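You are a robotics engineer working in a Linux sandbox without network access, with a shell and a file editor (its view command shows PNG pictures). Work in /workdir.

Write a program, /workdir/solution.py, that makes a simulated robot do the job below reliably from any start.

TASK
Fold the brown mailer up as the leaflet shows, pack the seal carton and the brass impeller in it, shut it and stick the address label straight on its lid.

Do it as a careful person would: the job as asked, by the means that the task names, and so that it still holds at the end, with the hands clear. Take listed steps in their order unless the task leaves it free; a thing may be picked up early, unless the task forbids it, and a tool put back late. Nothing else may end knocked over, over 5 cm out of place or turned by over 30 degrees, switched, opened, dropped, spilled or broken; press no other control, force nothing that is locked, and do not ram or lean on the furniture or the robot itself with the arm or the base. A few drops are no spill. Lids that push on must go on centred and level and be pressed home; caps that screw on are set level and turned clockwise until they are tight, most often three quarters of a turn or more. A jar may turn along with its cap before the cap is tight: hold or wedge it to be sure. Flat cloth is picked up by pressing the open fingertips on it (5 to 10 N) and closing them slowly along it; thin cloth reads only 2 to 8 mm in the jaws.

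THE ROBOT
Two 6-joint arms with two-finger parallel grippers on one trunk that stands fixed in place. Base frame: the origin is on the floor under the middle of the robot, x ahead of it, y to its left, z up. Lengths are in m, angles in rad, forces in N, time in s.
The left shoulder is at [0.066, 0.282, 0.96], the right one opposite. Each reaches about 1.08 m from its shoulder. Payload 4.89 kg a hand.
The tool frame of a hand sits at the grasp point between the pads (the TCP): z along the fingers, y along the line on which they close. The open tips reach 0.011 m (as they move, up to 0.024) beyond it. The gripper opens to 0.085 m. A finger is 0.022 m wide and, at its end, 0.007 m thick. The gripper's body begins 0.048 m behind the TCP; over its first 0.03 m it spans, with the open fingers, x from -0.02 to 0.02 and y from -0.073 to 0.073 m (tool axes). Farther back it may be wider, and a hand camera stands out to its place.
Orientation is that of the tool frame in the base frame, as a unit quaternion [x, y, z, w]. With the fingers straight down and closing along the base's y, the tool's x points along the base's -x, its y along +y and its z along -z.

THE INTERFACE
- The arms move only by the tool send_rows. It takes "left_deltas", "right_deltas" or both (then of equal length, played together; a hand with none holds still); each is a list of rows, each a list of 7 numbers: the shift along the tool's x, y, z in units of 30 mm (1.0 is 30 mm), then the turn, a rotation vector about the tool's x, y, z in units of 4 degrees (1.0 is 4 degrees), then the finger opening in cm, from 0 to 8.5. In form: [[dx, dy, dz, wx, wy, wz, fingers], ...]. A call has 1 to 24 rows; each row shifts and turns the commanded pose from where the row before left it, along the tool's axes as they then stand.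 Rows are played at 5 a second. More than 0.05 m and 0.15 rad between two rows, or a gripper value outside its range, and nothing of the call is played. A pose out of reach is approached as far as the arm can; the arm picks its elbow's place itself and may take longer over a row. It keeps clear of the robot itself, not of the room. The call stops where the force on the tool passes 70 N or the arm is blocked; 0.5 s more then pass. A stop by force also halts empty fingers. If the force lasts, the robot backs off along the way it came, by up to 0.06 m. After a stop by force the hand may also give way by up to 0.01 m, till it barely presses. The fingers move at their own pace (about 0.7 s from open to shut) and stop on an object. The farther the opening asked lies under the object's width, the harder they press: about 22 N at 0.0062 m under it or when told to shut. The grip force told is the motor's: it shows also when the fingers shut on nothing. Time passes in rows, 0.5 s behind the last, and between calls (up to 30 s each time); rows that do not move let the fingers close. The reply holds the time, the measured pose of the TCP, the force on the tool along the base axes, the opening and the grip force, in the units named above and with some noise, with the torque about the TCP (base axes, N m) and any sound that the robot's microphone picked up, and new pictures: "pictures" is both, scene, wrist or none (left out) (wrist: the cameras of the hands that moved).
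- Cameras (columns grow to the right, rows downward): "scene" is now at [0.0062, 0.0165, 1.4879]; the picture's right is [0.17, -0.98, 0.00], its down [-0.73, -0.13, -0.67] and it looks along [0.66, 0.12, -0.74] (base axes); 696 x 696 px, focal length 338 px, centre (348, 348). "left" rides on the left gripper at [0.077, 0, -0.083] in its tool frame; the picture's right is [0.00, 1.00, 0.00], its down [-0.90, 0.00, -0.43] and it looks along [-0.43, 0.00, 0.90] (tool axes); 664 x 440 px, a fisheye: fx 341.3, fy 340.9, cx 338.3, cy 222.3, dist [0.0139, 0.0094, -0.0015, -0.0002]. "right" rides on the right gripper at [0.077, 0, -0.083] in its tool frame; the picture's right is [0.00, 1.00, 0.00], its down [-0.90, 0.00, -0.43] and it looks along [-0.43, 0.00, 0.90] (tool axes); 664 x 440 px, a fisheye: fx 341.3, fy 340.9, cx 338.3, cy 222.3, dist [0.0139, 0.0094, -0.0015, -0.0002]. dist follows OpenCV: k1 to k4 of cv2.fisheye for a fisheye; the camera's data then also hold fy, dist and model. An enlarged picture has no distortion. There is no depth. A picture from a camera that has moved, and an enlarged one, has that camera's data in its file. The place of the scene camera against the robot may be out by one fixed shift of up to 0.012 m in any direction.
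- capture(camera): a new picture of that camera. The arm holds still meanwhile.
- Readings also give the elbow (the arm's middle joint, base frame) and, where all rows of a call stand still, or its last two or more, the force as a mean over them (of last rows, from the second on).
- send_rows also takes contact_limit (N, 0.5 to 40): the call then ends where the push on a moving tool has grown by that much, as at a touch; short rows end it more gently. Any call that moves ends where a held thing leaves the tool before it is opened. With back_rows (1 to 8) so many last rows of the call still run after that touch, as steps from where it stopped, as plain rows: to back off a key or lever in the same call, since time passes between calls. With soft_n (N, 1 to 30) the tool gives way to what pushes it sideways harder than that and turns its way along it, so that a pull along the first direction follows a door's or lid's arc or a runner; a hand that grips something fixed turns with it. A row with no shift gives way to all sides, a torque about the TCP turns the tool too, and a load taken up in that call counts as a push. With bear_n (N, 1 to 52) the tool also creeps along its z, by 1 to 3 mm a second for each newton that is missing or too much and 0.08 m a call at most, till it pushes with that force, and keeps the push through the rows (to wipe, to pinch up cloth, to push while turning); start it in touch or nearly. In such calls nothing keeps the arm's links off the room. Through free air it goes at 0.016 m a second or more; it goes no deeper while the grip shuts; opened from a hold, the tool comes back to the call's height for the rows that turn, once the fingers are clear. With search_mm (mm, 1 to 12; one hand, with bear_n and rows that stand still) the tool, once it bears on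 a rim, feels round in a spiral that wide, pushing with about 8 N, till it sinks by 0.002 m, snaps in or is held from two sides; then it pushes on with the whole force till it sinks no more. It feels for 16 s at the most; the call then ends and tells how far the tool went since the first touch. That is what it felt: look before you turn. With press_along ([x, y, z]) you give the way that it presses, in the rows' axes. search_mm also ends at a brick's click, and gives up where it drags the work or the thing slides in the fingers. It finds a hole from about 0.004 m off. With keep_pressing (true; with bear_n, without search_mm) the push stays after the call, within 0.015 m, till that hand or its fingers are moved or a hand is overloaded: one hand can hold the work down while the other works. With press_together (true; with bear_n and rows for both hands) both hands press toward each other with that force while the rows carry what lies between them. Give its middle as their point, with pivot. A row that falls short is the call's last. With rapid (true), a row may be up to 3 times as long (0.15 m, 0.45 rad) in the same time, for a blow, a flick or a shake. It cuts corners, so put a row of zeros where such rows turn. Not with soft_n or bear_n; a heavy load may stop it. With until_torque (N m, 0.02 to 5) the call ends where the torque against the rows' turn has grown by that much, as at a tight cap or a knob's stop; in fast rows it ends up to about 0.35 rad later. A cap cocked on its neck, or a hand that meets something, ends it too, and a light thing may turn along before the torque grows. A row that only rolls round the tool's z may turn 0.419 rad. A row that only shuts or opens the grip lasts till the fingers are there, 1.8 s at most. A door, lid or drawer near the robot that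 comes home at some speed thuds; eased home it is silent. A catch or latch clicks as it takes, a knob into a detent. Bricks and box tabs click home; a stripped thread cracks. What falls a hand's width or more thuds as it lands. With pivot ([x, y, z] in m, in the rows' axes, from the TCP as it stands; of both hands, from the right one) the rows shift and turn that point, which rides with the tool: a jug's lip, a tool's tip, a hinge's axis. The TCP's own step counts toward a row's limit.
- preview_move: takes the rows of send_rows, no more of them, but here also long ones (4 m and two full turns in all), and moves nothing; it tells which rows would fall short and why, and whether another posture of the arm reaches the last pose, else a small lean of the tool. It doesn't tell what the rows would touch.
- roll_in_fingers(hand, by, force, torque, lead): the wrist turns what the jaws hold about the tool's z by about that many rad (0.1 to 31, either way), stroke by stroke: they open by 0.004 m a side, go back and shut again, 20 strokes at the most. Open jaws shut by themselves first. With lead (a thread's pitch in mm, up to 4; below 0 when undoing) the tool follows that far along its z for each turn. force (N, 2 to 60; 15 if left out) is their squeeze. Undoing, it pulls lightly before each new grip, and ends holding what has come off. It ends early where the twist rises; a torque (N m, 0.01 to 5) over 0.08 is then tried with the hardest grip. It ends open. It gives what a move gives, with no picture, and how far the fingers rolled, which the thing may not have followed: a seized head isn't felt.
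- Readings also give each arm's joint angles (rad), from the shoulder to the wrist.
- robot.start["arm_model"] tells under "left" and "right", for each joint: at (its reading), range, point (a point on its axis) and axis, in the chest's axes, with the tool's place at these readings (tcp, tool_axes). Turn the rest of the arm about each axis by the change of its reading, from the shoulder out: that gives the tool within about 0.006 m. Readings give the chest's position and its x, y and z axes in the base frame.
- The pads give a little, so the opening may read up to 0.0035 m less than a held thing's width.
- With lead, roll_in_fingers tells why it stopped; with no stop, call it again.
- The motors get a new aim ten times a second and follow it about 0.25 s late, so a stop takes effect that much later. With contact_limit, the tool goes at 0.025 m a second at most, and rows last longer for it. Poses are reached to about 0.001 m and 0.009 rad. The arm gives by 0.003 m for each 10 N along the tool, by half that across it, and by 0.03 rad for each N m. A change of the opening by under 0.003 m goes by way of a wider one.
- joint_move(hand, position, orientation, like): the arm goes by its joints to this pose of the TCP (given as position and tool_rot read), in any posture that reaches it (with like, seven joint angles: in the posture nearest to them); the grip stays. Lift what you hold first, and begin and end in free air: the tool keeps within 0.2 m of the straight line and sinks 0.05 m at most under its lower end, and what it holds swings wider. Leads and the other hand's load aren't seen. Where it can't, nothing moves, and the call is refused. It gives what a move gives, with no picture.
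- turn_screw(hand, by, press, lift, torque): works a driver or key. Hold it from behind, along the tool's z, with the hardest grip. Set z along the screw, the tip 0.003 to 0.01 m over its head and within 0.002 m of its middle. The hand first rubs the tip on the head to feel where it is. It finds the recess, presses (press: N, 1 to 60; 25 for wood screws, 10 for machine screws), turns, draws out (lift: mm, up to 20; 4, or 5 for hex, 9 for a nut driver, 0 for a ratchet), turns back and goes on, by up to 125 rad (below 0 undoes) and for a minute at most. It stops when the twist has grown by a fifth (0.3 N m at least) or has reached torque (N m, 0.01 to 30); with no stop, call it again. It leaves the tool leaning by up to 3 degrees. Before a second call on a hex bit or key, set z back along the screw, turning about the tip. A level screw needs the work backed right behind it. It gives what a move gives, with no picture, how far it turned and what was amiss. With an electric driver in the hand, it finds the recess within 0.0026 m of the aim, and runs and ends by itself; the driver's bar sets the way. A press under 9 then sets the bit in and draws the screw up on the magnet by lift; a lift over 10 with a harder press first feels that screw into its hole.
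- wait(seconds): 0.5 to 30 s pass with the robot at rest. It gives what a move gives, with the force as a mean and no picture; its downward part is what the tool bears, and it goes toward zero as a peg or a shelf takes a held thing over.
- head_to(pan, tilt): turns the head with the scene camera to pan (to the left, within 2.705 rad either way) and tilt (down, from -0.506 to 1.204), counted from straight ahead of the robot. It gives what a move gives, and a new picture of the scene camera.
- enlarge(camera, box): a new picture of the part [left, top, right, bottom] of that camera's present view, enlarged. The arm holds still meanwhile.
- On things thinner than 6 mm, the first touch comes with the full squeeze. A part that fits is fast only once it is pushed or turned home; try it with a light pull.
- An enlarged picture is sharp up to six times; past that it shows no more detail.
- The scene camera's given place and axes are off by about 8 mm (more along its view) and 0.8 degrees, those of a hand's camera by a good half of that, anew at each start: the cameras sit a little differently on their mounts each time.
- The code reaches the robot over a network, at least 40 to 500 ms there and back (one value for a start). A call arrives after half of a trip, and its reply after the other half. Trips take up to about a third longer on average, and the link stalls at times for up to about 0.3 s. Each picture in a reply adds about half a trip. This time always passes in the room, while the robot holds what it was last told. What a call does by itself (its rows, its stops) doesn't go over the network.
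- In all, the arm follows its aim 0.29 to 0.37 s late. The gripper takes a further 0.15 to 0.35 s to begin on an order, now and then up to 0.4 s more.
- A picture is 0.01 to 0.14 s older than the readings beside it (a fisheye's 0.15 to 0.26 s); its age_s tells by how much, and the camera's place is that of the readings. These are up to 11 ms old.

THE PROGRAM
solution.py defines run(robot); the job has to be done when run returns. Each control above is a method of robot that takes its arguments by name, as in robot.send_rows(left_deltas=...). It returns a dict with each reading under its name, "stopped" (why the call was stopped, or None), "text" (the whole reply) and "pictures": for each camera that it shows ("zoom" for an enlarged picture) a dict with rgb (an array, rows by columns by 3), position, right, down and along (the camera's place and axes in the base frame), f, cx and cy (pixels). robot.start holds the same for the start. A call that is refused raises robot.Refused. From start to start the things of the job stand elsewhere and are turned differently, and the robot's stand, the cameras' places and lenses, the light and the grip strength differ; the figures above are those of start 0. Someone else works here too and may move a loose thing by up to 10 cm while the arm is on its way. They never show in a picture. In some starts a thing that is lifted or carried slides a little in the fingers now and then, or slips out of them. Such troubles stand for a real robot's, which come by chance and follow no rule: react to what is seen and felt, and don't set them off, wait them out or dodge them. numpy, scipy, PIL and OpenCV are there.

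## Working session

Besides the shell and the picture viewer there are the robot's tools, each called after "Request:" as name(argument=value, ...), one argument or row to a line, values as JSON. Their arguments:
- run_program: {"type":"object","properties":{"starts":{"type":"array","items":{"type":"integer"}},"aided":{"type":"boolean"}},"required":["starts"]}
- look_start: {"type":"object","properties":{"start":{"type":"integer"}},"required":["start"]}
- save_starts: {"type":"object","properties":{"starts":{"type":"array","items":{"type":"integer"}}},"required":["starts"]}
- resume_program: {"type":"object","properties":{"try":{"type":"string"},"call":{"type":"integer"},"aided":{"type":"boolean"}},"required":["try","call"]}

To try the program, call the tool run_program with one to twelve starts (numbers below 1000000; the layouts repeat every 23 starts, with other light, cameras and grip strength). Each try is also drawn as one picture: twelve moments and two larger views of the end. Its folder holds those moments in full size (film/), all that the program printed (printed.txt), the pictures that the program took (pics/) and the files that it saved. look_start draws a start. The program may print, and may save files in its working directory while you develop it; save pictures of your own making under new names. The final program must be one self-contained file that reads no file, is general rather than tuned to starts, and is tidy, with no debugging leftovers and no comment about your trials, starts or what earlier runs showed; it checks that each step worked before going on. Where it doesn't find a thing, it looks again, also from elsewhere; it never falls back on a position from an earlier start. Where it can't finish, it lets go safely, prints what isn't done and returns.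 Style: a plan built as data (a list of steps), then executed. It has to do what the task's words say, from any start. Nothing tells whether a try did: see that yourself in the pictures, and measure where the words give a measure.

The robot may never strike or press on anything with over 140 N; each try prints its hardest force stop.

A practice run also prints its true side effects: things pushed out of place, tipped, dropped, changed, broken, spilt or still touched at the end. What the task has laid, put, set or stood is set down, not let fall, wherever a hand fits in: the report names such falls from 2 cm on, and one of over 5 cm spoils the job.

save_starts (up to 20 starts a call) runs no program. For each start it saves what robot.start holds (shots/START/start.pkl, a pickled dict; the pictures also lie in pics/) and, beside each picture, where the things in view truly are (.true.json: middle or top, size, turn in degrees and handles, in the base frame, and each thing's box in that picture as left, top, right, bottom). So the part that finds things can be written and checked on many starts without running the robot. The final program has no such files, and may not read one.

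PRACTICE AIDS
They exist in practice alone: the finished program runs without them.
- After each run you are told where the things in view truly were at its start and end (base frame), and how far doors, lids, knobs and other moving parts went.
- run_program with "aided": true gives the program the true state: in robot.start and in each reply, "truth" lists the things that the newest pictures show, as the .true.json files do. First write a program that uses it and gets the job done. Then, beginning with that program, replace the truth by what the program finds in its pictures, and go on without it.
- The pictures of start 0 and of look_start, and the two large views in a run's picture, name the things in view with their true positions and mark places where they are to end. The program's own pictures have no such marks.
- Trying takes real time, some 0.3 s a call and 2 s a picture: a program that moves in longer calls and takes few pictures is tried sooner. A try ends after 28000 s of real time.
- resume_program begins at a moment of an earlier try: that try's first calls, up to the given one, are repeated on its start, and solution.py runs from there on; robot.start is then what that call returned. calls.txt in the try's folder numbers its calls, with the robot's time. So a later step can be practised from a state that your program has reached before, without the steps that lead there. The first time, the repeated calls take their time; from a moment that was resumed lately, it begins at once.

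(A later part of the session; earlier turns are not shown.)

```bash
cd /workdir; ls; ls dev; cat dev/core.py dev/dbg.py
```

```text
dev
pics
runs
shots
solution.py
start0
core.py
dbg.py
e1.py
e2.py
e3.py
e4.py
e5.py
e6.py
e7.py
e8.py
f1.py
f2.py
f3.py
f4.py
kin.py
lay.py
lib0.py
lib1.py
lib2.py
loc.py
mont.py
rep.py
t.py
vis.py
import re, time
import cv2
import numpy as np
from scipy.spatial.transform import Rotation

HANDS = ('left', 'right')
TABLE = 740.0
UP = np.array([0., 0., 1.])


class Failed(Exception):
    """A step did not have the effect it should have."""


def sind(a): return np.sin(np.radians(a))
def cosd(a): return np.cos(np.radians(a))
def vec(*a): return np.array(a, float)
def turn(v): return Rotation.from_rotvec(np.radians(v)).as_matrix()
def turn_z(a): return turn([0, 0, a])
def other(hand): return HANDS[hand == 'left']


def pose(x, y, z, az=-90, lx=0, ly=0, gap=0):
    """Fingertip place, bearing of the hand camera, lean of the hand towards x and y, opening."""
    return vec(x, y, z, az, lx, ly, gap)


def but(p, **changes):
    """Pose p with some entries set (x=...) or shifted (dx=...)."""
    p = p.copy()
    names = ('x', 'y', 'z', 'az', 'lx', 'ly', 'gap')
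    for name, value in changes.items():
        if name in names:
            p[names.index(name)] = value
        else:
            p[names.index(name[1:])] += value
    return p


def mirrored(p):
    return p * vec(-1, 1, 1, -1, -1, 1, 1) - vec(0, 0, 0, 180, 0, 0, 0)


def tool_axes(p):
    return turn([-p[5], p[4], 0]) @ turn_z(p[3]) @ np.diag([1., -1., -1.])


def tip_reach(gap):
    """How far the fingertips stand beyond the tool's centre point."""
    return np.sqrt(57.5 ** 2 - (np.clip(gap, 0, 85) / 2 - 5.5) ** 2) - 33.6


def tcp(p):
    axes = tool_axes(p)
    return p[:3] - axes[:, 2] * tip_reach(p[6]), axes


def pose_of(tip, axes, gap, bearing):
    """The pose with these tool axes, its camera's bearing counted near the given one."""
    top = -axes[:, 2]
    lean = top[:2] / max(np.hypot(*top[:2]), 1e-9) * np.degrees(np.arccos(np.clip(top[2], -1, 1)))
    camera = turn([-lean[1], lean[0], 0]).T @ axes[:, 0]
    return np.r_[tip, (np.degrees(np.arctan2(camera[1], camera[0])) - bearing + 180) % 360 - 180 + bearing, lean, gap]


def swung(p, centre, rotation):
    """Pose p turned about a point."""
    return pose_of(centre + turn(rotation) @ (p[:3] - centre), turn(rotation) @ tool_axes(p), p[6], p[3])


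def opened(p, gap):
    """Pose p with another opening and the hand where it was."""
    return np.r_[p[:3] + tool_axes(p)[:, 2] * (tip_reach(gap) - tip_reach(p[6])), p[3:6], gap]


def drawn_back(p, distance):
    return np.r_[p[:3] - tool_axes(p)[:, 2] * distance, p[3:]]


class Frame:
    """A frame on the table top: at yaw 0 its x points to the robot's right and its y away from it."""

    def __init__(self, x, y, yaw=0.0):
        self.origin, self.yaw, self.axes = vec(x, y, TABLE), yaw, turn_z(yaw - 90)

    def point(self, p): return np.asarray(p, float) @ self.axes.T + self.origin
    def local(self, p): return (np.asarray(p, float) - self.origin) @ self.axes

    def to_base(self, p):
        return np.r_[self.point(p[:3]), p[3] + self.yaw - 90, self.axes[:2, :2] @ p[4:6], p[6]]

    def from_base(self, p):
        return np.r_[self.local(p[:3]), p[3] - self.yaw + 90, p[4:6] @ self.axes[:2, :2], p[6]]


class Arms:
    """Moves the hands along poses given in self.frame."""

    def __init__(self, robot):
        self.robot, self.reading, self.frame = robot, robot.start, Frame(700, 0)
        self.target = {h: self.measured(h, self.gap(h) * (self.gap(h) > 2)) for h in HANDS}
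        self.clicks, self.patience = 0, 6

    def gap(self, hand): return float(np.clip(1000 * self.reading[hand + '_finger_gap'], 0, 85))

    def measured(self, hand, gap):
        axes = Rotation.from_quat(self.reading[hand + '_tool_rot']).as_matrix()
        return pose_of(1000 * vec(*self.reading[hand + '_position']) + axes[:, 2] * tip_reach(gap), axes, gap, -180)

    def at(self, hand): return self.frame.from_base(self.measured(hand, self.target[hand][6]))
    def aim(self, hand): return self.frame.from_base(self.target[hand])

    def force(self, hand):
        return vec(*self.reading.get(hand + '_mean force', self.reading[hand + '_contact_force'])) @ self.frame.axes

    def resync(self, hand, turned=False):
        n = 6 if turned else 3
        self.target[hand][:n] = self.measured(hand, self.target[hand][6])[:n]

    def send(self, **call):
        self.reading = self.robot.send_rows(**call)
        self.clicks += sum(line.count('click') for line in self.reading['text'].splitlines() if 'heard' in line)
        return self.reading

    def move(self, paths, step=45, swing=8.2, still=0, push=None, **options):
        """Play the hands' paths together, waypoint by waypoint. True if a force stopped them."""
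        for h in paths:
            if np.linalg.norm(self.force(h)) < 3.5 and np.linalg.norm((self.at(h) - self.aim(h))[:3]) > 1.5:
                self.resync(h)
        count = max(map(len, paths.values()))
        ahead = [{h: self.frame.to_base(path[min(i, len(path) - 1)]) for h, path in paths.items()} for i in range(count)]
        ahead = self.divided(ahead, step, swing) + ahead[-1:] * still
        stopped = None
        while ahead and not stopped:
            part, ahead = ahead[:24], ahead[24:]
            rows = {h + '_deltas': [self.row(a, b[h]) for a, b in zip([self.target[h]] + [p[h] for p in part], part)] for h in paths}
            if push is not None:
                way = tool_axes(self.target[next(iter(paths))]).T @ self.frame.axes @ push
                options['press_along'] = [float(x) for x in way / np.linalg.norm(way)]
            stopped = self.send(**rows, **options)['stopped']
            for h in paths:
                self.target[h] = part[-1][h].copy()
                if stopped or ('bear_n' in options and not ahead):
                    self.resync(h, turned=bool(stopped))
            if stopped and 'left the tool' in stopped:
                row = re.search(r'row (\d+)', stopped + self.reading['text'])
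                rest = part[int(row.group(1)) - 1 if row else -1:] + ahead
                ahead, stopped = (self.divided(rest[:1], step, swing) + rest[1:]) * (self.patience > 0), None
                self.patience -= 1
        self.patience = 6
        return bool(stopped)

    def divided(self, waypoints, step, swing):
        """The way through the waypoints in pieces that each fit into one row."""
        way = [{h: self.target[h] for h in waypoints[0]}]
        for end in waypoints:
            start, n = way[-1], 1
            while not all(self.fits(np.linspace(start[h], end[h], n + 1), step, swing) for h in end):
                n += 1
            way += [{h: opened(start[h] + (end[h] - start[h]) * i / n, end[h][6]) for h in end} for i in range(1, n + 1)]
        return way[1:]

    def fits(self, poses, step, swing):
        rows = np.array([self.row(a, b) for a, b in zip(poses, poses[1:])])
        return (np.linalg.norm(rows[:, :3], axis=1).max() * 30 <= step + 1e-3
                and np.linalg.norm(rows[:, 3:6], axis=1).max() * 4 <= swing + 1e-3)

    @staticmethod
    def row(a, b):
        (p, axes), (q, next_axes) = tcp(a), tcp(b)
        spin = Rotation.from_matrix(axes.T @ next_axes).as_rotvec(degrees=True)
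        return [round(float(x), 6) for x in (*(axes.T @ (q - p) / 30), *(spin / 4), b[6] / 10)]

    def go(self, hand, *path, **options): return self.move({hand: path}, **options)

    def settle(self, hand, goal, tolerance=0.8):
        """Take out what is left of the error at the end of a move."""
        for _ in range(3):
            if np.abs(self.at(hand)[:3] - goal[:3]).max() < tolerance:
                return
            self.resync(hand)
            self.go(hand, goal, still=1)

    def press(self, hand, newtons, way=-UP, rows=5):
        """Bear on what lies ahead and keep bearing. True once the force has built up."""
        for _ in range(5):
            self.go(hand, self.aim(hand), still=rows - 1, bear_n=newtons, keep_pressing=True, push=way)
            if -self.reading_force(hand) @ way > 0.7 * newtons:
                return True
        return False

    def reading_force(self, hand): return vec(*self.reading[hand + '_contact_force']) @ self.frame.axes

np.set_printoptions(precision=1, suppress=True, linewidth=200)
class Dev(Arms):
    def __init__(s, robot):
        super().__init__(robot); s.n = 0; s.A = {}; s.local = hasattr(type(robot), 'shot'); s.cam = None; s.calls = 0; s.seen = set(); s.t0 = time.time()
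    def send(s, **k):
        r = super().send(**k); s.calls += 1
        t = [l for l in r['text'].split('time_s')[0].strip().split('\n') if l and 'changed by as much' not in l]
        t += [l for l in r['text'].split('time_s')[-1].split('\n')[1:] if l and not l.startswith(('left_', 'right_', 'chest', 'head pan', 'left joints', 'right joints'))]
        t = [l for l in t if not (l.startswith(('stops so far', 'hardest')) and l in s.seen)]; s.seen |= set(t)
        if t: print('  !!', ' | '.join(t)[:260])
        if 'would meet' in r['text'] or 'blocked' in r['text'] or 'passed' in (r['stopped'] or ''):
            s.bad = getattr(s, 'bad', 0) + 1
            if s.bad > getattr(s, 'allow', 0): raise Failed('blocked')
        return r
    def log(s, t='', hs=HANDS):
        print(t, 't=%.0f' % s.reading['time_s'], *[h[0].upper() + str(s.at(h)[:3]) + ' F' + str(s.force(h)) + (' g%.1f' % s.gap(h) if s.target[h][6] or s.gap(h) > 1 else '') for h in ([hs] if isinstance(hs, str) else hs)], (s.reading['stopped'] or '')[:30])
    def snap(s, name, p=(0, 30, 40), w=75, real=True, **k):
        if not s.local and not real: return
        s.n += 1; c = s.frame.point(p) / 1000
        if s.local:
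            s.robot.shot('%d %s' % (s.n, name), c, **k); r = s.robot.reply(None)
        else:
            if s.cam is None: s.cam = s.robot.start['pictures'].get('scene') or s.robot.capture(camera='scene')['pictures']['scene']
            m = s.cam; d = c - m['position']
            u = m['cx'] + m['f'] * (d @ m['right']) / (d @ m['along']); v = m['cy'] + m['f'] * (d @ m['down']) / (d @ m['along'])
            r = s.robot.enlarge(camera='scene', box=[int(u - w), int(v - w), int(u + w), int(v + w)]); s.calls += 1
            im = r['pictures']['zoom']['rgb'][:, :, ::-1].copy(); cv2.putText(im, '%d %s' % (s.n, name), (5, 25), 0, 0.8, (0, 255, 255), 2); cv2.imwrite('s%02d.png' % s.n, im)
        s.state('#%d %s' % (s.n, name), r)
    def state(s, name, r=None, hs=()):
        out = []
        for t in (r or s.reading).get('truth') or []:
            if 'now' in t:
                n = t['name'][13:]; s.A[n] = t['now']
                if abs(t['now'] - (90 if getattr(s, 'formed', 0) and n.split()[-1] in ('ear', 'wall', 'top') else 0)) > (3 if getattr(s, 'formed', 0) else 1.5): out.append((''.join(w[0] for w in n.split()).upper() if n != 'lid' else 'Lid') + '=%.0f' % t['now'])
            elif t['name'] == 'brown mailer':
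                s.true = Frame(1000 * t['centre'][0], 1000 * t['centre'][1], t['yaw'] + 90)
                out.append('@%s %.0f/%s' % (s.frame.local(1000 * np.array(t['centre'])).round(), s.true.yaw - s.frame.yaw, t['tilt']))
        print('  c%d t%.0f' % (s.calls, s.reading['time_s']), name, ' '.join(sorted(out)), *[h[0].upper() + str(s.at(h)[:3]) + ' F' + str(s.force(h)) + (' g%.1f' % s.gap(h) if s.target[h][6] or s.gap(h) > 1 else '') for h in ([hs] if isinstance(hs, str) else hs)], *(['| ' + ' '.join(k + (':%.0f' % v if v > 0.2 else '') for k, v in sorted(s.robot.touch.items()) if not k.endswith('>floor'))] if s.local and getattr(s, 'verbose', 0) else []))
        if s.local: s.robot.touch = {}
    def wait(s, t): s.reading = s.robot.wait(seconds=t); s.calls += 1
```

```bash
cd /workdir; cat dev/f3.py dev/f4.py dev/t.py
```

```text
def wrist_view(b, name, hand='left', box=(178, 110, 498, 430)):
    b.n += 1
    if b.local: return
    im = b.robot.enlarge(camera=hand, box=list(box))['pictures']['zoom']['rgb'][:, :, ::-1].copy(); cv2.putText(im, '%d %s' % (b.n, name), (5, 25), 0, 0.8, (0, 255, 255), 2); cv2.imwrite('s%02d.png' % b.n, im)

def lab(b):
    if b.local: return ''
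    return [(t['name'][:7], b.frame.local(1000 * np.array(t['centre'])).round(), t['yaw'] + 90 - b.frame.yaw, t['tilt'], t['foot_top_z']) for t in b.robot.capture(camera='scene')['truth'] if 'address' in t['name']]

def by_tab(x, y, z, pitch, gap=0):
    "holding the label's tab, whose root lies at x, y, z"
    return opened(pose(x, y - 16 * cosd(pitch), z + 16 * sind(pitch), az=-180, ly=pitch - 90), gap)

def take_label(b, hand):
    hand = 'left'; box = b.frame; b.frame = Frame(857, 378, -76 + 90)
    g = lambda pitch, gap=0, d=0: by_tab(0, -15.8 + d, 75 + d, pitch, gap)
    b.go(hand, but(drawn_back(g(32, 46), 70), dz=30), drawn_back(g(32, 46), 40)); b.go(hand, g(32, 46), step=15, still=1)
    b.go(hand, g(32, 10), still=1); b.go(hand, g(32), still=4); wrist_view(b, 'shut'); b.log('shut', hand)
    b.go(hand, *[g(p) for p in (50, 70, 95)], still=1); b.log('up', hand)
    for d in (6, 12, 24, 40, 66):
        b.go(hand, g(95, 0, d), step=6); b.log('peel %d' % d, hand)
    b.go(hand, but(g(90, 0, 66), dz=50), step=15); b.log('free', hand); print(lab(b)); wrist_view(b, 'free')
    b.frame = box

def lay_label(b, hand):
    hand = 'left'; b.frame = b.true; v = dict(p=(19, 0, 80), w=45); Z = 65.5
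    def g(a, pitch=None, gap=0): return by_tab(19.5, 47.5 - 63.3 * cosd(a), Z + 63.3 * sind(a), pitch or max(a, 35), gap)
    b.go('right', pose(240, -10, 95, az=-180, lx=62, gap=85))
    b.go(hand, but(g(90), dx=-110, dz=45), but(g(40), dz=30), still=2); wrist_view(b, 'over'); wrist_view(b, 'over', 'right', (218, 60, 458, 300)); print(lab(b))
    b.go(hand, g(35), step=8, still=1); b.log('touch', hand); wrist_view(b, 'touch', 'right', (218, 60, 458, 300))
    b.go(hand, *[g(a) for a in (25, 15, 6, 0)], step=5, still=1); b.log('down', hand); wrist_view(b, 'down', 'right', (218, 60, 458, 300)); print(lab(b))
    t = pose(30, 15, Z, az=-180, lx=40, ly=15)
    b.go('right', but(t, x=120, dz=40), but(t, dz=30), but(t, dz=13)); b.press('right', 8); b.log('pressed'); b.snap('pressed', **v)
    b.go(hand, g(0, 45, 0), g(0, 60, 0)); b.go(hand, g(0, 60, 12), still=2); b.log('open'); wrist_view(b, 'open')
    b.go(hand, drawn_back(g(0, 60, 12), 15), step=4); b.log('back 15'); wrist_view(b, 'back')
    b.go(hand, drawn_back(g(0, 60, 12), 45), step=6); b.log('back 45'); wrist_view(b, 'back')
    b.go('right', but(t, dz=30), pose(240, -10, 95, az=-180, lx=62, gap=85)); wrist_view(b, 'free', 'right', (218, 60, 458, 300)); b.snap('end', **v); print(lab(b))
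STAGE.update(A=take_label, D=lay_label)

def lab(b): return ' '.join('%s%s/%d' % (t['name'][0], b.frame.local(1000 * np.array(t['centre'])).round(), t['tilt']) for t in b.reading['truth'] if 'label' in t['name'])
def peel_test(b, hand):
    hand = 'left'; t = [t for t in b.robot.start['truth'] if 'address' in t['name']][0]; b.frame = Frame(1000 * t['centre'][0], 1000 * t['centre'][1], t['yaw'] + 90)
    mode = {857: 'lift', 858: 'draw'}[round(1000 * t['centre'][0])]; print('mode', mode)
    g = lambda pitch, gap=0, dy=0, dz=0: by_tab(0, -15.8 + dy, 75 + dz, pitch, gap)
    def rep(n): print(n, 't%.0f' % b.reading['time_s'], b.at(hand)[:3], 'F', b.force(hand), 'g%.1f' % b.gap(hand), lab(b))
    def to(n, p, **k): b.go(hand, p, **{'step': 3, 'still': 3, **k}); rep(n)
    p = b.frame.to_base(but(drawn_back(g(1, 85), 70), dz=80)); P, R = tcp(p)
    b.reading = b.robot.joint_move(hand=hand, position=list(P / 1000), orientation=list(Rotation.from_matrix(R).as_quat()), like=[-0.1, 0.7, 0, 1.8, 0.95, -1.6, 1.58]); b.target[hand] = p; print(b.reading['left_joint angles'])
    b.go(hand, drawn_back(g(1, 30), 40)); b.go(hand, g(1, 30, 3), step=15, still=1); b.go(hand, g(1, 0, 3), still=5); b.robot.capture(camera='left'); rep('shut')
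    if mode == 'lift':
        for d in (1.5, 3, 5, 8): to('up %.1f' % d, g(1, 0, 3, d)); 
        b.wait(8); rep('wait'); wrist_view(b, 'up')
        for d in (15, 30): to('up %d' % d, g(1, 0, 3 + 0.5 * d, d))
    else:
        for d in (1.5, 3, 5, 8): to('out %.1f' % d, g(1, 0, 3 - d, 0))
        b.wait(5); rep('wait')
        for d in (3, 6): to('down %d' % d, g(1, 0, -5, -d))
        for d in (0, 4, 8): to('up %d' % d, g(1, 0, -5, d))
    wrist_view(b, 'end')
def run(robot):
    b = Dev(robot); peel_test(b, 0)
TODO='LAD'
```

```bash
cd /workdir/runs; ls; for d in 034* 037* ; do echo "== $d"; cat $d/printed.txt | cut -c1-170 | tail -22; done
```

```text
002_start0
003_start0
004_start0
005_start0
006_start0
007_start0
008_start0
009_start0
010_start0
011_start0
012_start0
013_start0
014_start0
015_start0
016_start0
017_start0
018_start0
019_start0
020_start0
021_start0
022_start0
023_start0
024_start0
025_start0
026_start0
027_start0
028_start0
029_start0
030_start0
031_start0
032_start0
033_start0
034_start0
035_start0
036_start0
036_start12
036_start7
036_start9
037_start0
037_start12
037_start7
037_start9
038_start0
038_start12
038_start7
038_start9
039_start0
039_start4
039_start7
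039_start8
039_start9
040_start0
040_start9
== 034_start0
  c1 t0 #1 start @[-11. 102.   1.] -13/0
shut t=9 L[  0.1 -30.   83.6] F[0.6 3.6 5. ] 
out 3 t=11 L[ -0.1 -30.6  82.5] F[ 2.  12.7  3.3] 
[('address', array([ 0.,  0., 82.]), -76.0, 0, [0.814, 0.83]), ('label f', array([-1., 35., 37.]), -76.0, 0, [0.74, 0.815])]
back t=13 L[ -0.  -30.1  83.5] F[1.3 6.3 5.6] 
pitch 50 t=14 L[ -0.2 -28.   86.7] F[4.4 4.7 7.6] g1.3 
pitch 70 t=16 L[ -0.2 -24.6  89.1] F[1.2 7.1 7.7] g1.9 
pitch 90 t=18 L[  0.1 -19.4  91.2] F[1.5 8.3 9.9] g1.9 
peel 3 t=20 L[  0.1 -18.7  91.1] F[3.8 9.3 5.2] g1.6 
peel 6 t=21 L[ -0.1 -16.8  91. ] F[2.7 5.3 2.1] 
peel 10 t=23 L[  0.2 -16.2  91.2] F[ 1.1 -0.2 -6.4] 
[('address', array([ 0.,  0., 91.]), -76.0, 0, [0.814, 0.847]), ('label f', array([-1., 35., 37.]), -76.0, 0, [0.74, 0.815])]
peel 15 t=24 L[  0.3 -12.3  96.6] F[ 2.2 -4.5 -7.4] 
peel 24 t=26 L[  0.7  -4.1 106.7] F[ 1.9 -4.7 -6.7] 
peel 36 t=28 L[ -1.1   8.2 121.1] F[ 0.4 -0.5 -1.2] 
[('address', array([ -3.,  22., 106.]), -76.0, 34, [0.815, 0.876]), ('label f', array([-1., 35., 37.]), -76.0, 0, [0.74, 0.815])]
peel 48 t=31 L[ -0.3  18.7 131. ] F[ 0.2  0.3 -0.1] 
peel 60 t=33 L[  0.8  29.6 142.1] F[ 0.1 -0.  -0.1] 
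[('address', array([ -0.,  40., 116.]), -76.0, 64, [0.815, 0.898]), ('label f', array([-1., 35., 37.]), -76.0, 0, [0.74, 0.815])]
  c19 t33 #9 end @[ 237. -196.    1.] -27/0 BW=-0 LBE=0 LFE=-0 LIW=0 LOW=-0 LWT=0 RIW=0
== 037_start0
mode dwell
shut t9 [  0.3 -29.1  83.7] F [ 0.1 -0.1 -0.1] M [-0.1 -0.2 -1.5] g0.5 a[ 0.  0. 83.]/0 l[-1. 35. 37.]/0
90 t12 [  0.1 -16.5  90.4] F [ 3.1  2.  -2.1] M [ 0.8 -1.  -0.2] g0.5 a[ 0.  0. 91.]/0 l[-1. 35. 37.]/0
lift t14 [  0.3 -16.1  90.5] F [ 3.2 -1.3 -8.4] M [-0.3 -0.8 -0.3] g0.5 a[ 0.  0. 91.]/0 l[-1. 35. 37.]/0
wait t21 [ -0.7 -14.   95.5] F [ 3.4 -1.4 -6.3] M [-0.2  0.4 -0.1] g0.5 a[-2.  1. 93.]/7 l[-1. 35. 37.]/0
wait t29 [ -0.6 -13.9  95.5] F [ 0.   0.1 -0. ] M [ 0.   0.2 -0.1] g0.5 a[-2.  1. 93.]/7 l[-1. 35. 37.]/0
wait t36 [ -0.6 -13.9  95.5] F [-0.1  0.   0.1] M [ 0.   0.1 -0.1] g0.5 a[-2.  1. 93.]/7 l[-1. 35. 37.]/0
tip 6 t38 [ -1.2  -8.2 100.5] F [ 0.   0.1 -0.1] M [0.1 0.2 0. ] g0.5 a[-2.  8. 95.]/15 l[-1. 35. 37.]/0
tip 12 t43 [ -0.7  -4.5 106.6] F [ 0.1 -0.1  0.2] M [0.1 0.2 0.1] g0.5 a[-2. 11. 99.]/21 l[-1. 35. 37.]/0
tip 18 t47 [ -0.4   0.4 112.3] F [ 0.1 -0.1 -0.1] M [-0.1 -0.2  0. ] g0.5 a[ -2.  16. 101.]/26 l[-1. 35. 37.]/0
tip 24 t52 [ -1.    4.2 118.5] F [-0.1  0.2  0.1] M [0.1 0.3 0.2] g0.5 a[ -2.  19. 105.]/32 l[-1. 35. 37.]/0
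tip 30 t57 [ -1.6   9.  123.8] F [0.  0.1 0.4] M [-0.   0.2  0.3] g0.5 a[ -3.  24. 107.]/37 l[-1. 35. 37.]/0
== 037_start12
mode draw
shut t10 [ -0.5 -29.2  84. ] F [0.1 0.5 1. ] M [ 0.6 -0.7  1.3] g0.5 a[ 0.  0. 83.]/0 l[ 0. 36. 37.]/0
out 2 t13 [ -0.7 -29.4  83.8] F [-0.4  6.2  0.5] M [ 1.2 -0.6  0.7] g0.5 a[ 0.  0. 83.]/0 l[ 0. 36. 37.]/0
out 4 t14 [ -0.9 -29.6  83.6] F [-1.3 11.9  0.1] M [ 2.6 -1.2  0.3] g0.8 a[ 0.  0. 83.]/0 l[ 0. 36. 37.]/0
out 6 t16 [ -0.6 -30.8  83.5] F [-1.7 15.5 -0. ] M [ 2.7 -0.6  0.3] g0.8 a[ 0.  0. 83.]/0 l[-1. 36. 37.]/0
out 10 t18 [ -0.4 -35.5  83. ] F [-1.1 15.  -0. ] M [ 2.9 -0.8  0.4] g1.1 a[ 0. -3. 81.]/2 l[-0. 34. 40.]/2
out 16 t20 [  0.1 -41.9  84.3] F [-0.1 11.8  0.3] M [ 2.5 -1.4  0.1] g0.8 a[  1. -10.  83.]/0 l[ 0. 26. 37.]/0
out 26 t23 [  0.2 -50.9  84.3] F [ 0.7 12.9  0. ] M [ 2.7 -1.5  0.2] g1.0 a[  0. -18.  82.]/0 l[-0. 17. 37.]/0
up 3 t25 [  0.4 -51.4  85. ] F [ 1.  11.7 -1.9] M [ 1.9 -1.4  0.7] g0.8 a[  0. -19.  83.]/0 l[-0. 17. 37.]/0
up 6 t27 [  0.3 -52.7  85.7] F [ 0.4  9.7 -5.3] M [ 0.3 -1.3  0.4] g0.7 a[  0. -20.  83.]/0 l[-0. 15. 37.]/0
up 10 t29 [ -0.1 -53.9  87. ] F [  0.4   6.8 -10.6] M [-1.9 -1.1  0.4] g0.8 a[ -0. -22.  84.]/0 l[-1. 14. 37.]/0
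== 037_start7
mode twist
shut t11 [ -0.1 -29.4  83.9] F [0.  1.  1.2] M [1.1 1.5 2.5] g0.5 a[ 0.  0. 83.]/0 l[-0. 35. 37.]/0
roll 3 t13 [ -0.3 -29.4  83.8] F [-1.6  1.5  1.6] M [ 0.7 -8.9  0.8] g0.9 a[ 0.  0. 83.]/0 l[-0. 35. 37.]/0
roll 6 t16 [ -0.2 -29.6  84. ] F [-3.5  2.3  0.8] M [ 0.7 -7.4  2.9] g1.6 a[ 0.  0. 83.]/0 l[-0. 35. 37.]/0
roll 10 t18 [ -0.6 -29.8  84.1] F [-3.2  2.5  2.2] M [ 1.3 -9.1  1. ] g3.0 a[ 0.  0. 83.]/0 l[-0. 35. 37.]/0
roll -6 t21 [  0.  -29.6  84.2] F [ 2.5  1.  -0.1] M [ 0.1  9.  -0.6] g2.0 a[ 0.  0. 83.]/0 l[-0. 35. 37.]/0
yaw 0 t23 [ -0.1 -29.8  84. ] F [ 0.7 -0.1  0.4] M [ 0.  -0.4 -3.6] g0.5 a[ 0.  0. 83.]/0 l[-0. 35. 37.]/0
yaw 4 t25 [ -0.3 -29.9  84.2] F [-3.3  0.9  0.1] M [ 0.2  4.5 -5.4] g1.0 a[ 0.  0. 83.]/0 l[-0. 35. 37.]/0
yaw 8 t27 [  0.9 -29.8  84. ] F [-5.9 -2.1  1. ] M [-0.5  5.  -6.2] g1.4 a[ 1.  0. 83.]/0 l[ 1. 35. 37.]/0
yaw -6 t30 [  1.5 -29.5  83.7] F [ 4.9 -0.2  2.8] M [ 0.8 -5.2  6.2] g1.3 a[ 1.  0. 83.]/0 l[ 1. 36. 37.]/0
yaw 0 t32 [  1.1 -29.2  83.8] F [-0.7  0.5  2.7] M [ 1.  -3.3 -3.2] g0.6 a[ 1.  0. 83.]/0 l[ 1. 36. 37.]/0
60 t35 [  1.2 -24.1  89.6] F [-1.5 -0.2  4.2] M [ 1.3 -1.5  0.8] g0.6 a[ 1.  0. 89.]/0 l[ 1. 36. 37.]/0
jerk t37 [  1.5 -10.3 114.6] F [ -0.1   4.3 -14.8] M [-2.1 -0.7 -0.9] g0.6 a[  1.  13. 106.]/14 l[ 1. 39. 51.]/14
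back t41 [  0.9 -27.5  94.3] F [  0.8 -12.1  -1.6] M [-4.2 -1.9 -0.9] g0.6 a[ 0. -4. 92.]/2 l[ 1. 30. 40.]/2
== 037_start9
mode corner
shut t9 [ 33.9 -28.9  83.2] F [-0.1  0.3  0.6] M [ 0.8 -0.2 -0.6] g0.3 a[-1.  2. 83.]/0 l[-0. 35. 37.]/0
up 3 t11 [ 33.9 -28.6  84.4] F [-0.6  0.6 -6.1] M [-1.8 -1.   1.3] g0.8 a[-1.  2. 84.]/0 l[-0. 35. 37.]/0
up 6 t12 [ 33.9 -28.3  85.5] F [ -1.3   2.6 -12.5] M [-3.7 -1.9  0.1] g1.4 a[-1.  3. 85.]/0 l[-0. 35. 38.]/0
up 10 t14 [ 34.  -27.3  89.2] F [ -2.3   5.1 -14.5] M [-3.6 -2.   0.5] g1.6 a[-0.  4. 87.]/2 l[ 1. 35. 39.]/2
back t16 [ 34.1 -30.6  84.7] F [-1.5 -5.8 -4.1] M [-2.7 -0.5  1. ] g0.9 a[-0.  1. 84.]/0 l[ 0. 34. 37.]/0
90 t19 [ 34.7 -16.4  91.1] F [-0.4 -4.5 -4.5] M [-1.8 -0.6  1.7] g0.9 a[ 0.  3. 91.]/0 l[ 1. 34. 37.]/0
up 3 t21 [ 34.7 -15.7  92.7] F [-0.  -5.1 -7.3] M [-1.7 -1.2  2. ] g0.9 a[-0.  4. 92.]/1 l[ 1. 35. 38.]/1
up 6 t23 [ 34.3 -12.3  98.4] F [ 0.1 -0.2  0. ] M [0.2 0.1 0. ] g0.4 a[-0.  8. 95.]/13 l[ 1. 34. 37.]/0
up 10 t25 [ 34.4  -9.3 102. ] F [-0.1  0.   0.3] M [-0.4 -0.   0. ] g0.4 a[ 0. 11. 97.]/18 l[ 1. 34. 37.]/0
up 16 t27 [ 34.7  -5.9 108.1] F [-0.2 -0.2  0. ] M [ 0.   0.2 -0.2] g0.4 a[  0.  15. 100.]/23 l[ 1. 34. 37.]/0
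up 24 t29 [ 34.7  -1.4 116.5] F [ 0.   0.1 -0.2] M [ 0.  -0.4 -0.2] g0.4 a[  0.  19. 104.]/30 l[ 1. 34. 37.]/0
```

```bash
cd /workdir/runs; for d in 036* 038* 039* ; do echo "== $d"; cat $d/printed.txt | cut -c1-125 | sed 's/ M \[[^]]*\]//; s/  */ /g' | tail -13; done
```

```text
== 036_start0
pitch 90
shut t=9 L[ -0.4 -29. 83.5] F[ 0.1 -0. 0. ] 
up t=12 L[ -0.4 -16.4 90. ] F[-0.6 1.2 -2.8] 
arc 4 t=14 L[ -0.2 -16.2 90.3] F[ 1. 0.2 -7.7] 
 [ 0. -15.7 93.2] [('address', array([ 0., 0., 91.]), 0), ('label f', array([-1., 35., 37.]), 0)]
arc 8 t=15 L[ -0.3 -16.1 91.3] F[ 2.8 0.5 -11.4] 
 [ 0. -15.5 95.4] [('address', array([ 0., 0., 91.]), 0), ('label f', array([-1., 35., 38.]), 0)]
arc 12 t=17 L[ -0.3 -14.9 93.5] F[ 1.5 2.5 -12.5] 
 [ 0. -15.1 97.6] [('address', array([-1., 1., 93.]), 1), ('label f', array([-0., 36., 39.]), 1)]
arc 16 t=19 L[ -0.3 -13.6 95.5] F[ 1.2 2.6 -12.4] 
 [ 0. -14.6 99.7] [('address', array([-0., 2., 94.]), 2), ('label f', array([-0., 36., 40.]), 2)]
arc 21 t=21 L[ -1.1 -13.2 97.8] F[ 1.9 3.7 -13.7] 
 [ 0. -13.7 102.4] [('address', array([-1., 3., 95.]), 3), ('label f', array([-1., 36., 40.]), 3)]
== 036_start12
shut t=11 L[ 0.8 -28.9 84.1] F[ 0.3 -0.3 -0. ] 
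 !! left hand out of reach, approached as far as the arm can: row 10 (row 10: joint 3 at its end (1 is at the shoulder); sho
up t=14 L[ 0.5 -10.7 89.8] F[-0.7 -1.2 -2.6] 
arc 4 t=16 L[ 0.4 -10.6 90. ] F[ 0.1 -2.9 -6.6] 
 [ 0. -9.7 92. ] [('address', array([ 0., 0., 90.]), 0), ('label f', array([-1., 36., 37.]), 0)]
arc 8 t=18 L[ 0.5 -9.6 92. ] F[ 0.2 -1.8 -9.3] 
 [ 0. -9.5 94.2] [('address', array([-0., 2., 92.]), 1), ('label f', array([ 0., 36., 38.]), 1)]
arc 12 t=20 L[ 0.5 -8.9 93.6] F[ 0. 1.4 -11.7] 
 [ 0. -9.1 96.4] [('address', array([-0., 2., 93.]), 2), ('label f', array([ 0., 37., 39.]), 2)]
arc 16 t=22 L[ 0.8 -8.4 94.8] F[ 0.1 2.6 -12.6] 
 [ 0. -8.6 98.6] [('address', array([-0., 3., 93.]), 2), ('label f', array([ 0., 37., 40.]), 2)]
arc 21 t=25 L[ 0.6 -8. 97.7] F[ 0.1 3.8 -13.7] 
 [ 0. -7.7 101.2] [('address', array([-0., 4., 95.]), 3), ('label f', array([-1., 38., 41.]), 3)]
== 036_start7
up t=14 L[ -0.3 -24.6 89.9] F[-1.9 0.1 3.7] 
arc 4 t=16 L[ -0.3 -24.4 90. ] F[-0.6 0.7 -1.6] 
 [ 0. -23.7 91.1] [('address', array([ 0., 0., 89.]), 0), ('label f', array([-0., 35., 37.]), 0)]
arc 8 t=18 L[ -0.3 -24.3 90.6] F[-0. -0.7 -8.2] 
 [ 0. -23.5 93.3] [('address', array([ 0., 0., 89.]), 0), ('label f', array([-0., 35., 37.]), 0)]
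arc 12 t=20 L[ -0.4 -23.1 92.1] F[ 0.3 -0.5 -10.4] 
 [ 0. -23.1 95.4] [('address', array([-0., 1., 90.]), 1), ('label f', array([-0., 36., 38.]), 1)]
arc 16 t=22 L[ -0.2 -22. 93.9] F[ 0.2 1.1 -11.4] 
 [ 0. -22.6 97.6] [('address', array([ 0., 2., 92.]), 2), ('label f', array([ 1., 36., 39.]), 2)]
arc 21 t=24 L[ -0.3 -20.5 96.1] F[ 0.6 2.5 -12.6] 
 [ 0. -21.7 100.2] [('address', array([-0., 4., 93.]), 3), ('label f', array([ 0., 37., 40.]), 3)]
arc 28 t=26 L[ -0.3 -18.9 98.6] F[ 0.5 3.8 -14. ] 
 [ 0. -20.1 103.7] [('address', array([ 0., 5., 95.]), 4), ('label f', array([-0., 38., 42.]), 4)]
== 036_start9
pitch 32
shut t=10 L[ 0.9 -29.4 83.7] F[-0.4 1.2 1.8] 
up t=11 L[ 0.9 -29.3 83.6] F[-0.3 2. 2.4] 
arc 4 t=13 L[ 1.1 -28.8 83.8] F[ 0.4 0.7 -4. ] 
 [ 0. -29.3 85.7] [('address', array([ 0., 0., 84.]), 0), ('label f', array([-0., 35., 37.]), 0)]
arc 8 t=15 L[ 1.2 -28.2 85.6] F[ -0.3 1.4 -11.9] g1.2 
 [ 0. -29.1 87.9] [('address', array([ 0., 0., 84.]), 0), ('label f', array([-0., 35., 38.]), 0)]
arc 12 t=16 L[ 1.4 -27.4 86.8] F[ -1.3 3.3 -13. ] g1.2 
 [ 0. -28.7 90.1] [('address', array([ 1., 1., 86.]), 1), ('label f', array([ 1., 36., 38.]), 1)]
== 038_start0
mode 32 115 7.5
ready t11 [ -0.5 -29. 83.5] F [-1.2 -0.4 0.3] a[ 0. 0. 83.]/0 l[-1. 35. 37.]/0
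2 t16 [ -0.4 -28.7 84.8] F [-0.1 -1.9 -8.6] a[ 0. 0. 84.]/0 l[-1. 35. 37.]/0
6 t24 [ -0.3 -28.5 84.3] F [ 0.5 -2.4 -6.5] a[ 0. 0. 84.]/0 l[-1. 35. 37.]/0
12 t36 [ -0.6 -28.6 84.5] F [ 2.3 -4.2 -6.3] a[ 0. 0. 84.]/0 l[-1. 35. 37.]/0
== 038_start12
mode 85 115 4
ready t14 [ -0.7 -17.3 90.1] F [-0.9 2.2 -0.5] a[ 0. 0. 91.]/0 l[ 0. 36. 37.]/0
2 t21 [ -1.4 -17. 90.6] F [-3.6 -1.3 -2.2] a[ 0. 0. 91.]/0 l[ 0. 36. 37.]/0
6 t30 [ -0.4 -14.8 93.4] F [-0.1 0.1 -0.1] a[ 2. 2. 93.]/6 l[ 0. 36. 37.]/0
free t30 [ -0.4 -14.8 93.4] F [-0.1 0.1 -0.1] a[ 2. 2. 93.]/6 l[ 0. 36. 37.]/0
level t33 [ -0.5 -29.2 174.3] F [ 0.1 -0.4 0.6] a[ 2. -9. 152.]/51 l[ 0. 36. 37.]/0
== 038_start7
mode 85 140 7.5
ready t14 [ -0.4 -17.7 92.4] F [ 0.6 -0. 3.9] a[ 0. 0. 91.]/0 l[-0. 35. 37.]/0
2 t21 [ -0.4 -16.7 92.5] F [-0.3 -5.5 -5. ] a[ 0. 0. 91.]/0 l[-0. 35. 37.]/0
6 t30 [ -0.4 -16.6 92.6] F [-0.3 -6. -5.1] a[ 0. 0. 91.]/0 l[-0. 36. 37.]/0
12 t44 [ -0.4 -16.9 93.2] F [-1.4 -3.8 -5.3] a[ 0. 0. 91.]/0 l[-0. 36. 37.]/0
== 038_start9
mode 60 115 7.5
ready t12 [ 0.9 -23.7 88.7] F [-1.7 3.8 -0.5] a[ 0. 0. 89.]/0 l[-0. 35. 37.]/0
2 t18 [ 1.3 -23. 89.4] F [-1.5 -4.8 -6.6] a[ 0. 0. 89.]/0 l[-0. 35. 37.]/0
6 t26 [ 1.3 -23.4 89.7] F [-1.5 -5.2 -5.4] a[ 0. 0. 89.]/0 l[ 1. 35. 37.]/0
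12 t38 [ 1.1 -23.6 90.3] F [ 0.8 -4. -5.5] a[ 0. 0. 89.]/0 l[ 1. 35. 37.]/0
== 039_start0
mode static
1:0.1,-1.0,-10.3 3:-0.9,-0.7,-10.5 4:-0.9,-1.2,-10.2 5:-0.7,-1.4,-10.2 7:-1.1,-1.5,-9.8 8:-1.8,-1.9,-9.6 9:-1.8,-2.0,-9.5 11:
== 039_start4
mode pulse
1:1.0,-4.2,-6.1 3:0.4,-2.0,1.9 4:0.6,-5.7,-5.0 6:2.1,-1.3,4.2 7:2.6,-5.3,-6.2 8:4.1,-3.6,4.5 10:3.5,-5.6,-5.2 11:4.3,-3.8,5.1
== 039_start7
 b.target[hand], a = b.frame.to_base(p), b.target[hand]; b.send(left_deltas=[b.row(a, b.target[hand])] + [[0] * 7] * rows)
 ~~~~~~^^^^^^^^^^^^^^^^^^^^^^^^^^^^^^^^^^^^^^^^^^^^^^^^^^^^^^^^^^^
 File "solution.py", line 199, in send
 r = super().send(**k); s.calls += 1
 File "solution.py", line 121, in send
 self.reading = self.robot.send_rows(**call)
 ~~~~~~~~~~~~~~~~~~~~^^^^^^^^
 return self._answer()
 ~~~~~~~~~~~~^^
Refused: row 1 steps farther than a row can; nothing moved
== 039_start8
mode light
1:3.1,-0.0,-1.8 3:3.2,-0.0,-2.0 4:3.7,0.4,-2.3 5:3.7,0.2,-2.3 7:4.1,0.0,-2.5 8:4.0,0.1,-2.5 9:4.4,0.3,-2.0 11:3.9,0.5,-1.8 12
== 039_start9
mode side
1:-5.3,-1.3,-7.5 3:1.4,-1.8,-8.7 4:-4.5,-3.1,-8.6 5:2.1,-2.1,-9.1 7:-4.2,-3.2,-8.3 8:2.9,-3.5,-8.4 9:-3.6,-3.7,-8.4 11:3.0,-4
```

```bash
cd /workdir/runs; ls 037_start0 037_start0/pics 037_start0/film 034_start0 034_start0/pics 038_start12 038_start12/pics | head -120; cat 037_start0/calls.txt | cut -c1-150 | head -30
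```

```text
034_start0:
calls.txt
film
film.png
pics
printed.txt
s01.png
s02.png
s03.png
s04.png
s05.png
s06.png
s07.png
s08.png
s09.png
solution.py

034_start0/pics:
000_left.json
000_left.png
000_right.json
000_right.png
000_scene.json
000_scene.png
001_zoom.json
001_zoom.png
005_zoom.json
005_zoom.png
008_zoom.json
008_zoom.png
011_scene.json
011_scene.png
012_zoom.json
012_zoom.png
018_zoom.json
018_zoom.png
023_zoom.json
023_zoom.png
024_scene.json
024_scene.png
029_zoom.json
029_zoom.png
030_scene.json
030_scene.png
033_zoom.json
033_zoom.png
034_scene.json
034_scene.png
035_zoom.json
035_zoom.png

037_start0:
calls.txt
film
film.png
pics
printed.txt
s01.png
solution.py

037_start0/film:
00_0s.png
01_5s.png
02_12s.png
03_12s.png
04_21s.png
05_29s.png
06_37s.png
07_43s.png
08_50s.png
09_50s.png
10_57s.png
11_59s.png

037_start0/pics:
000_left.json
000_left.png
000_right.json
000_right.png
000_scene.json
000_scene.png
006_left.json
006_left.png
029_zoom.json
029_zoom.png

038_start12:
calls.txt
film
film.png
pics
printed.txt
s01.png
solution.py

038_start12/pics:
000_left.json
000_left.png
000_right.json
000_right.png
000_scene.json
000_scene.png
006_left.json
006_left.png
020_zoom.json
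020_zoom.png
1 3.6 s send_rows
2 5.1 s send_rows
3 6.8 s send_rows
4 9.0 s send_rows
5 9.0 s capture
6 12.0 s send_rows
7 13.8 s send_rows
8 21.3 s wait
9 28.9 s wait
10 36.5 s wait
11 38.4 s send_rows
12 41.0 s wait
13 42.9 s send_rows
14 45.5 s wait
15 47.4 s send_rows
16 50.0 s wait
17 52.1 s send_rows
18 54.6 s wait
19 56.6 s send_rows
20 59.1 s wait
21 59.2 s enlarge
```

```bash
cd /workdir/runs; python3 - <<'E'
import cv2, numpy as np
a=[cv2.resize(cv2.imread(f),(600,600)) for f in ('034_start0/s07.png','034_start0/s08.png','037_start0/s01.png','038_start12/s01.png','034_start0/s02.png','034_start0/s09.png')]
cv2.imwrite('/tmp/a.png',np.vstack([np.hstack(a[:3]),np.hstack(a[3:])]))
E
```

```text
(no output)
```

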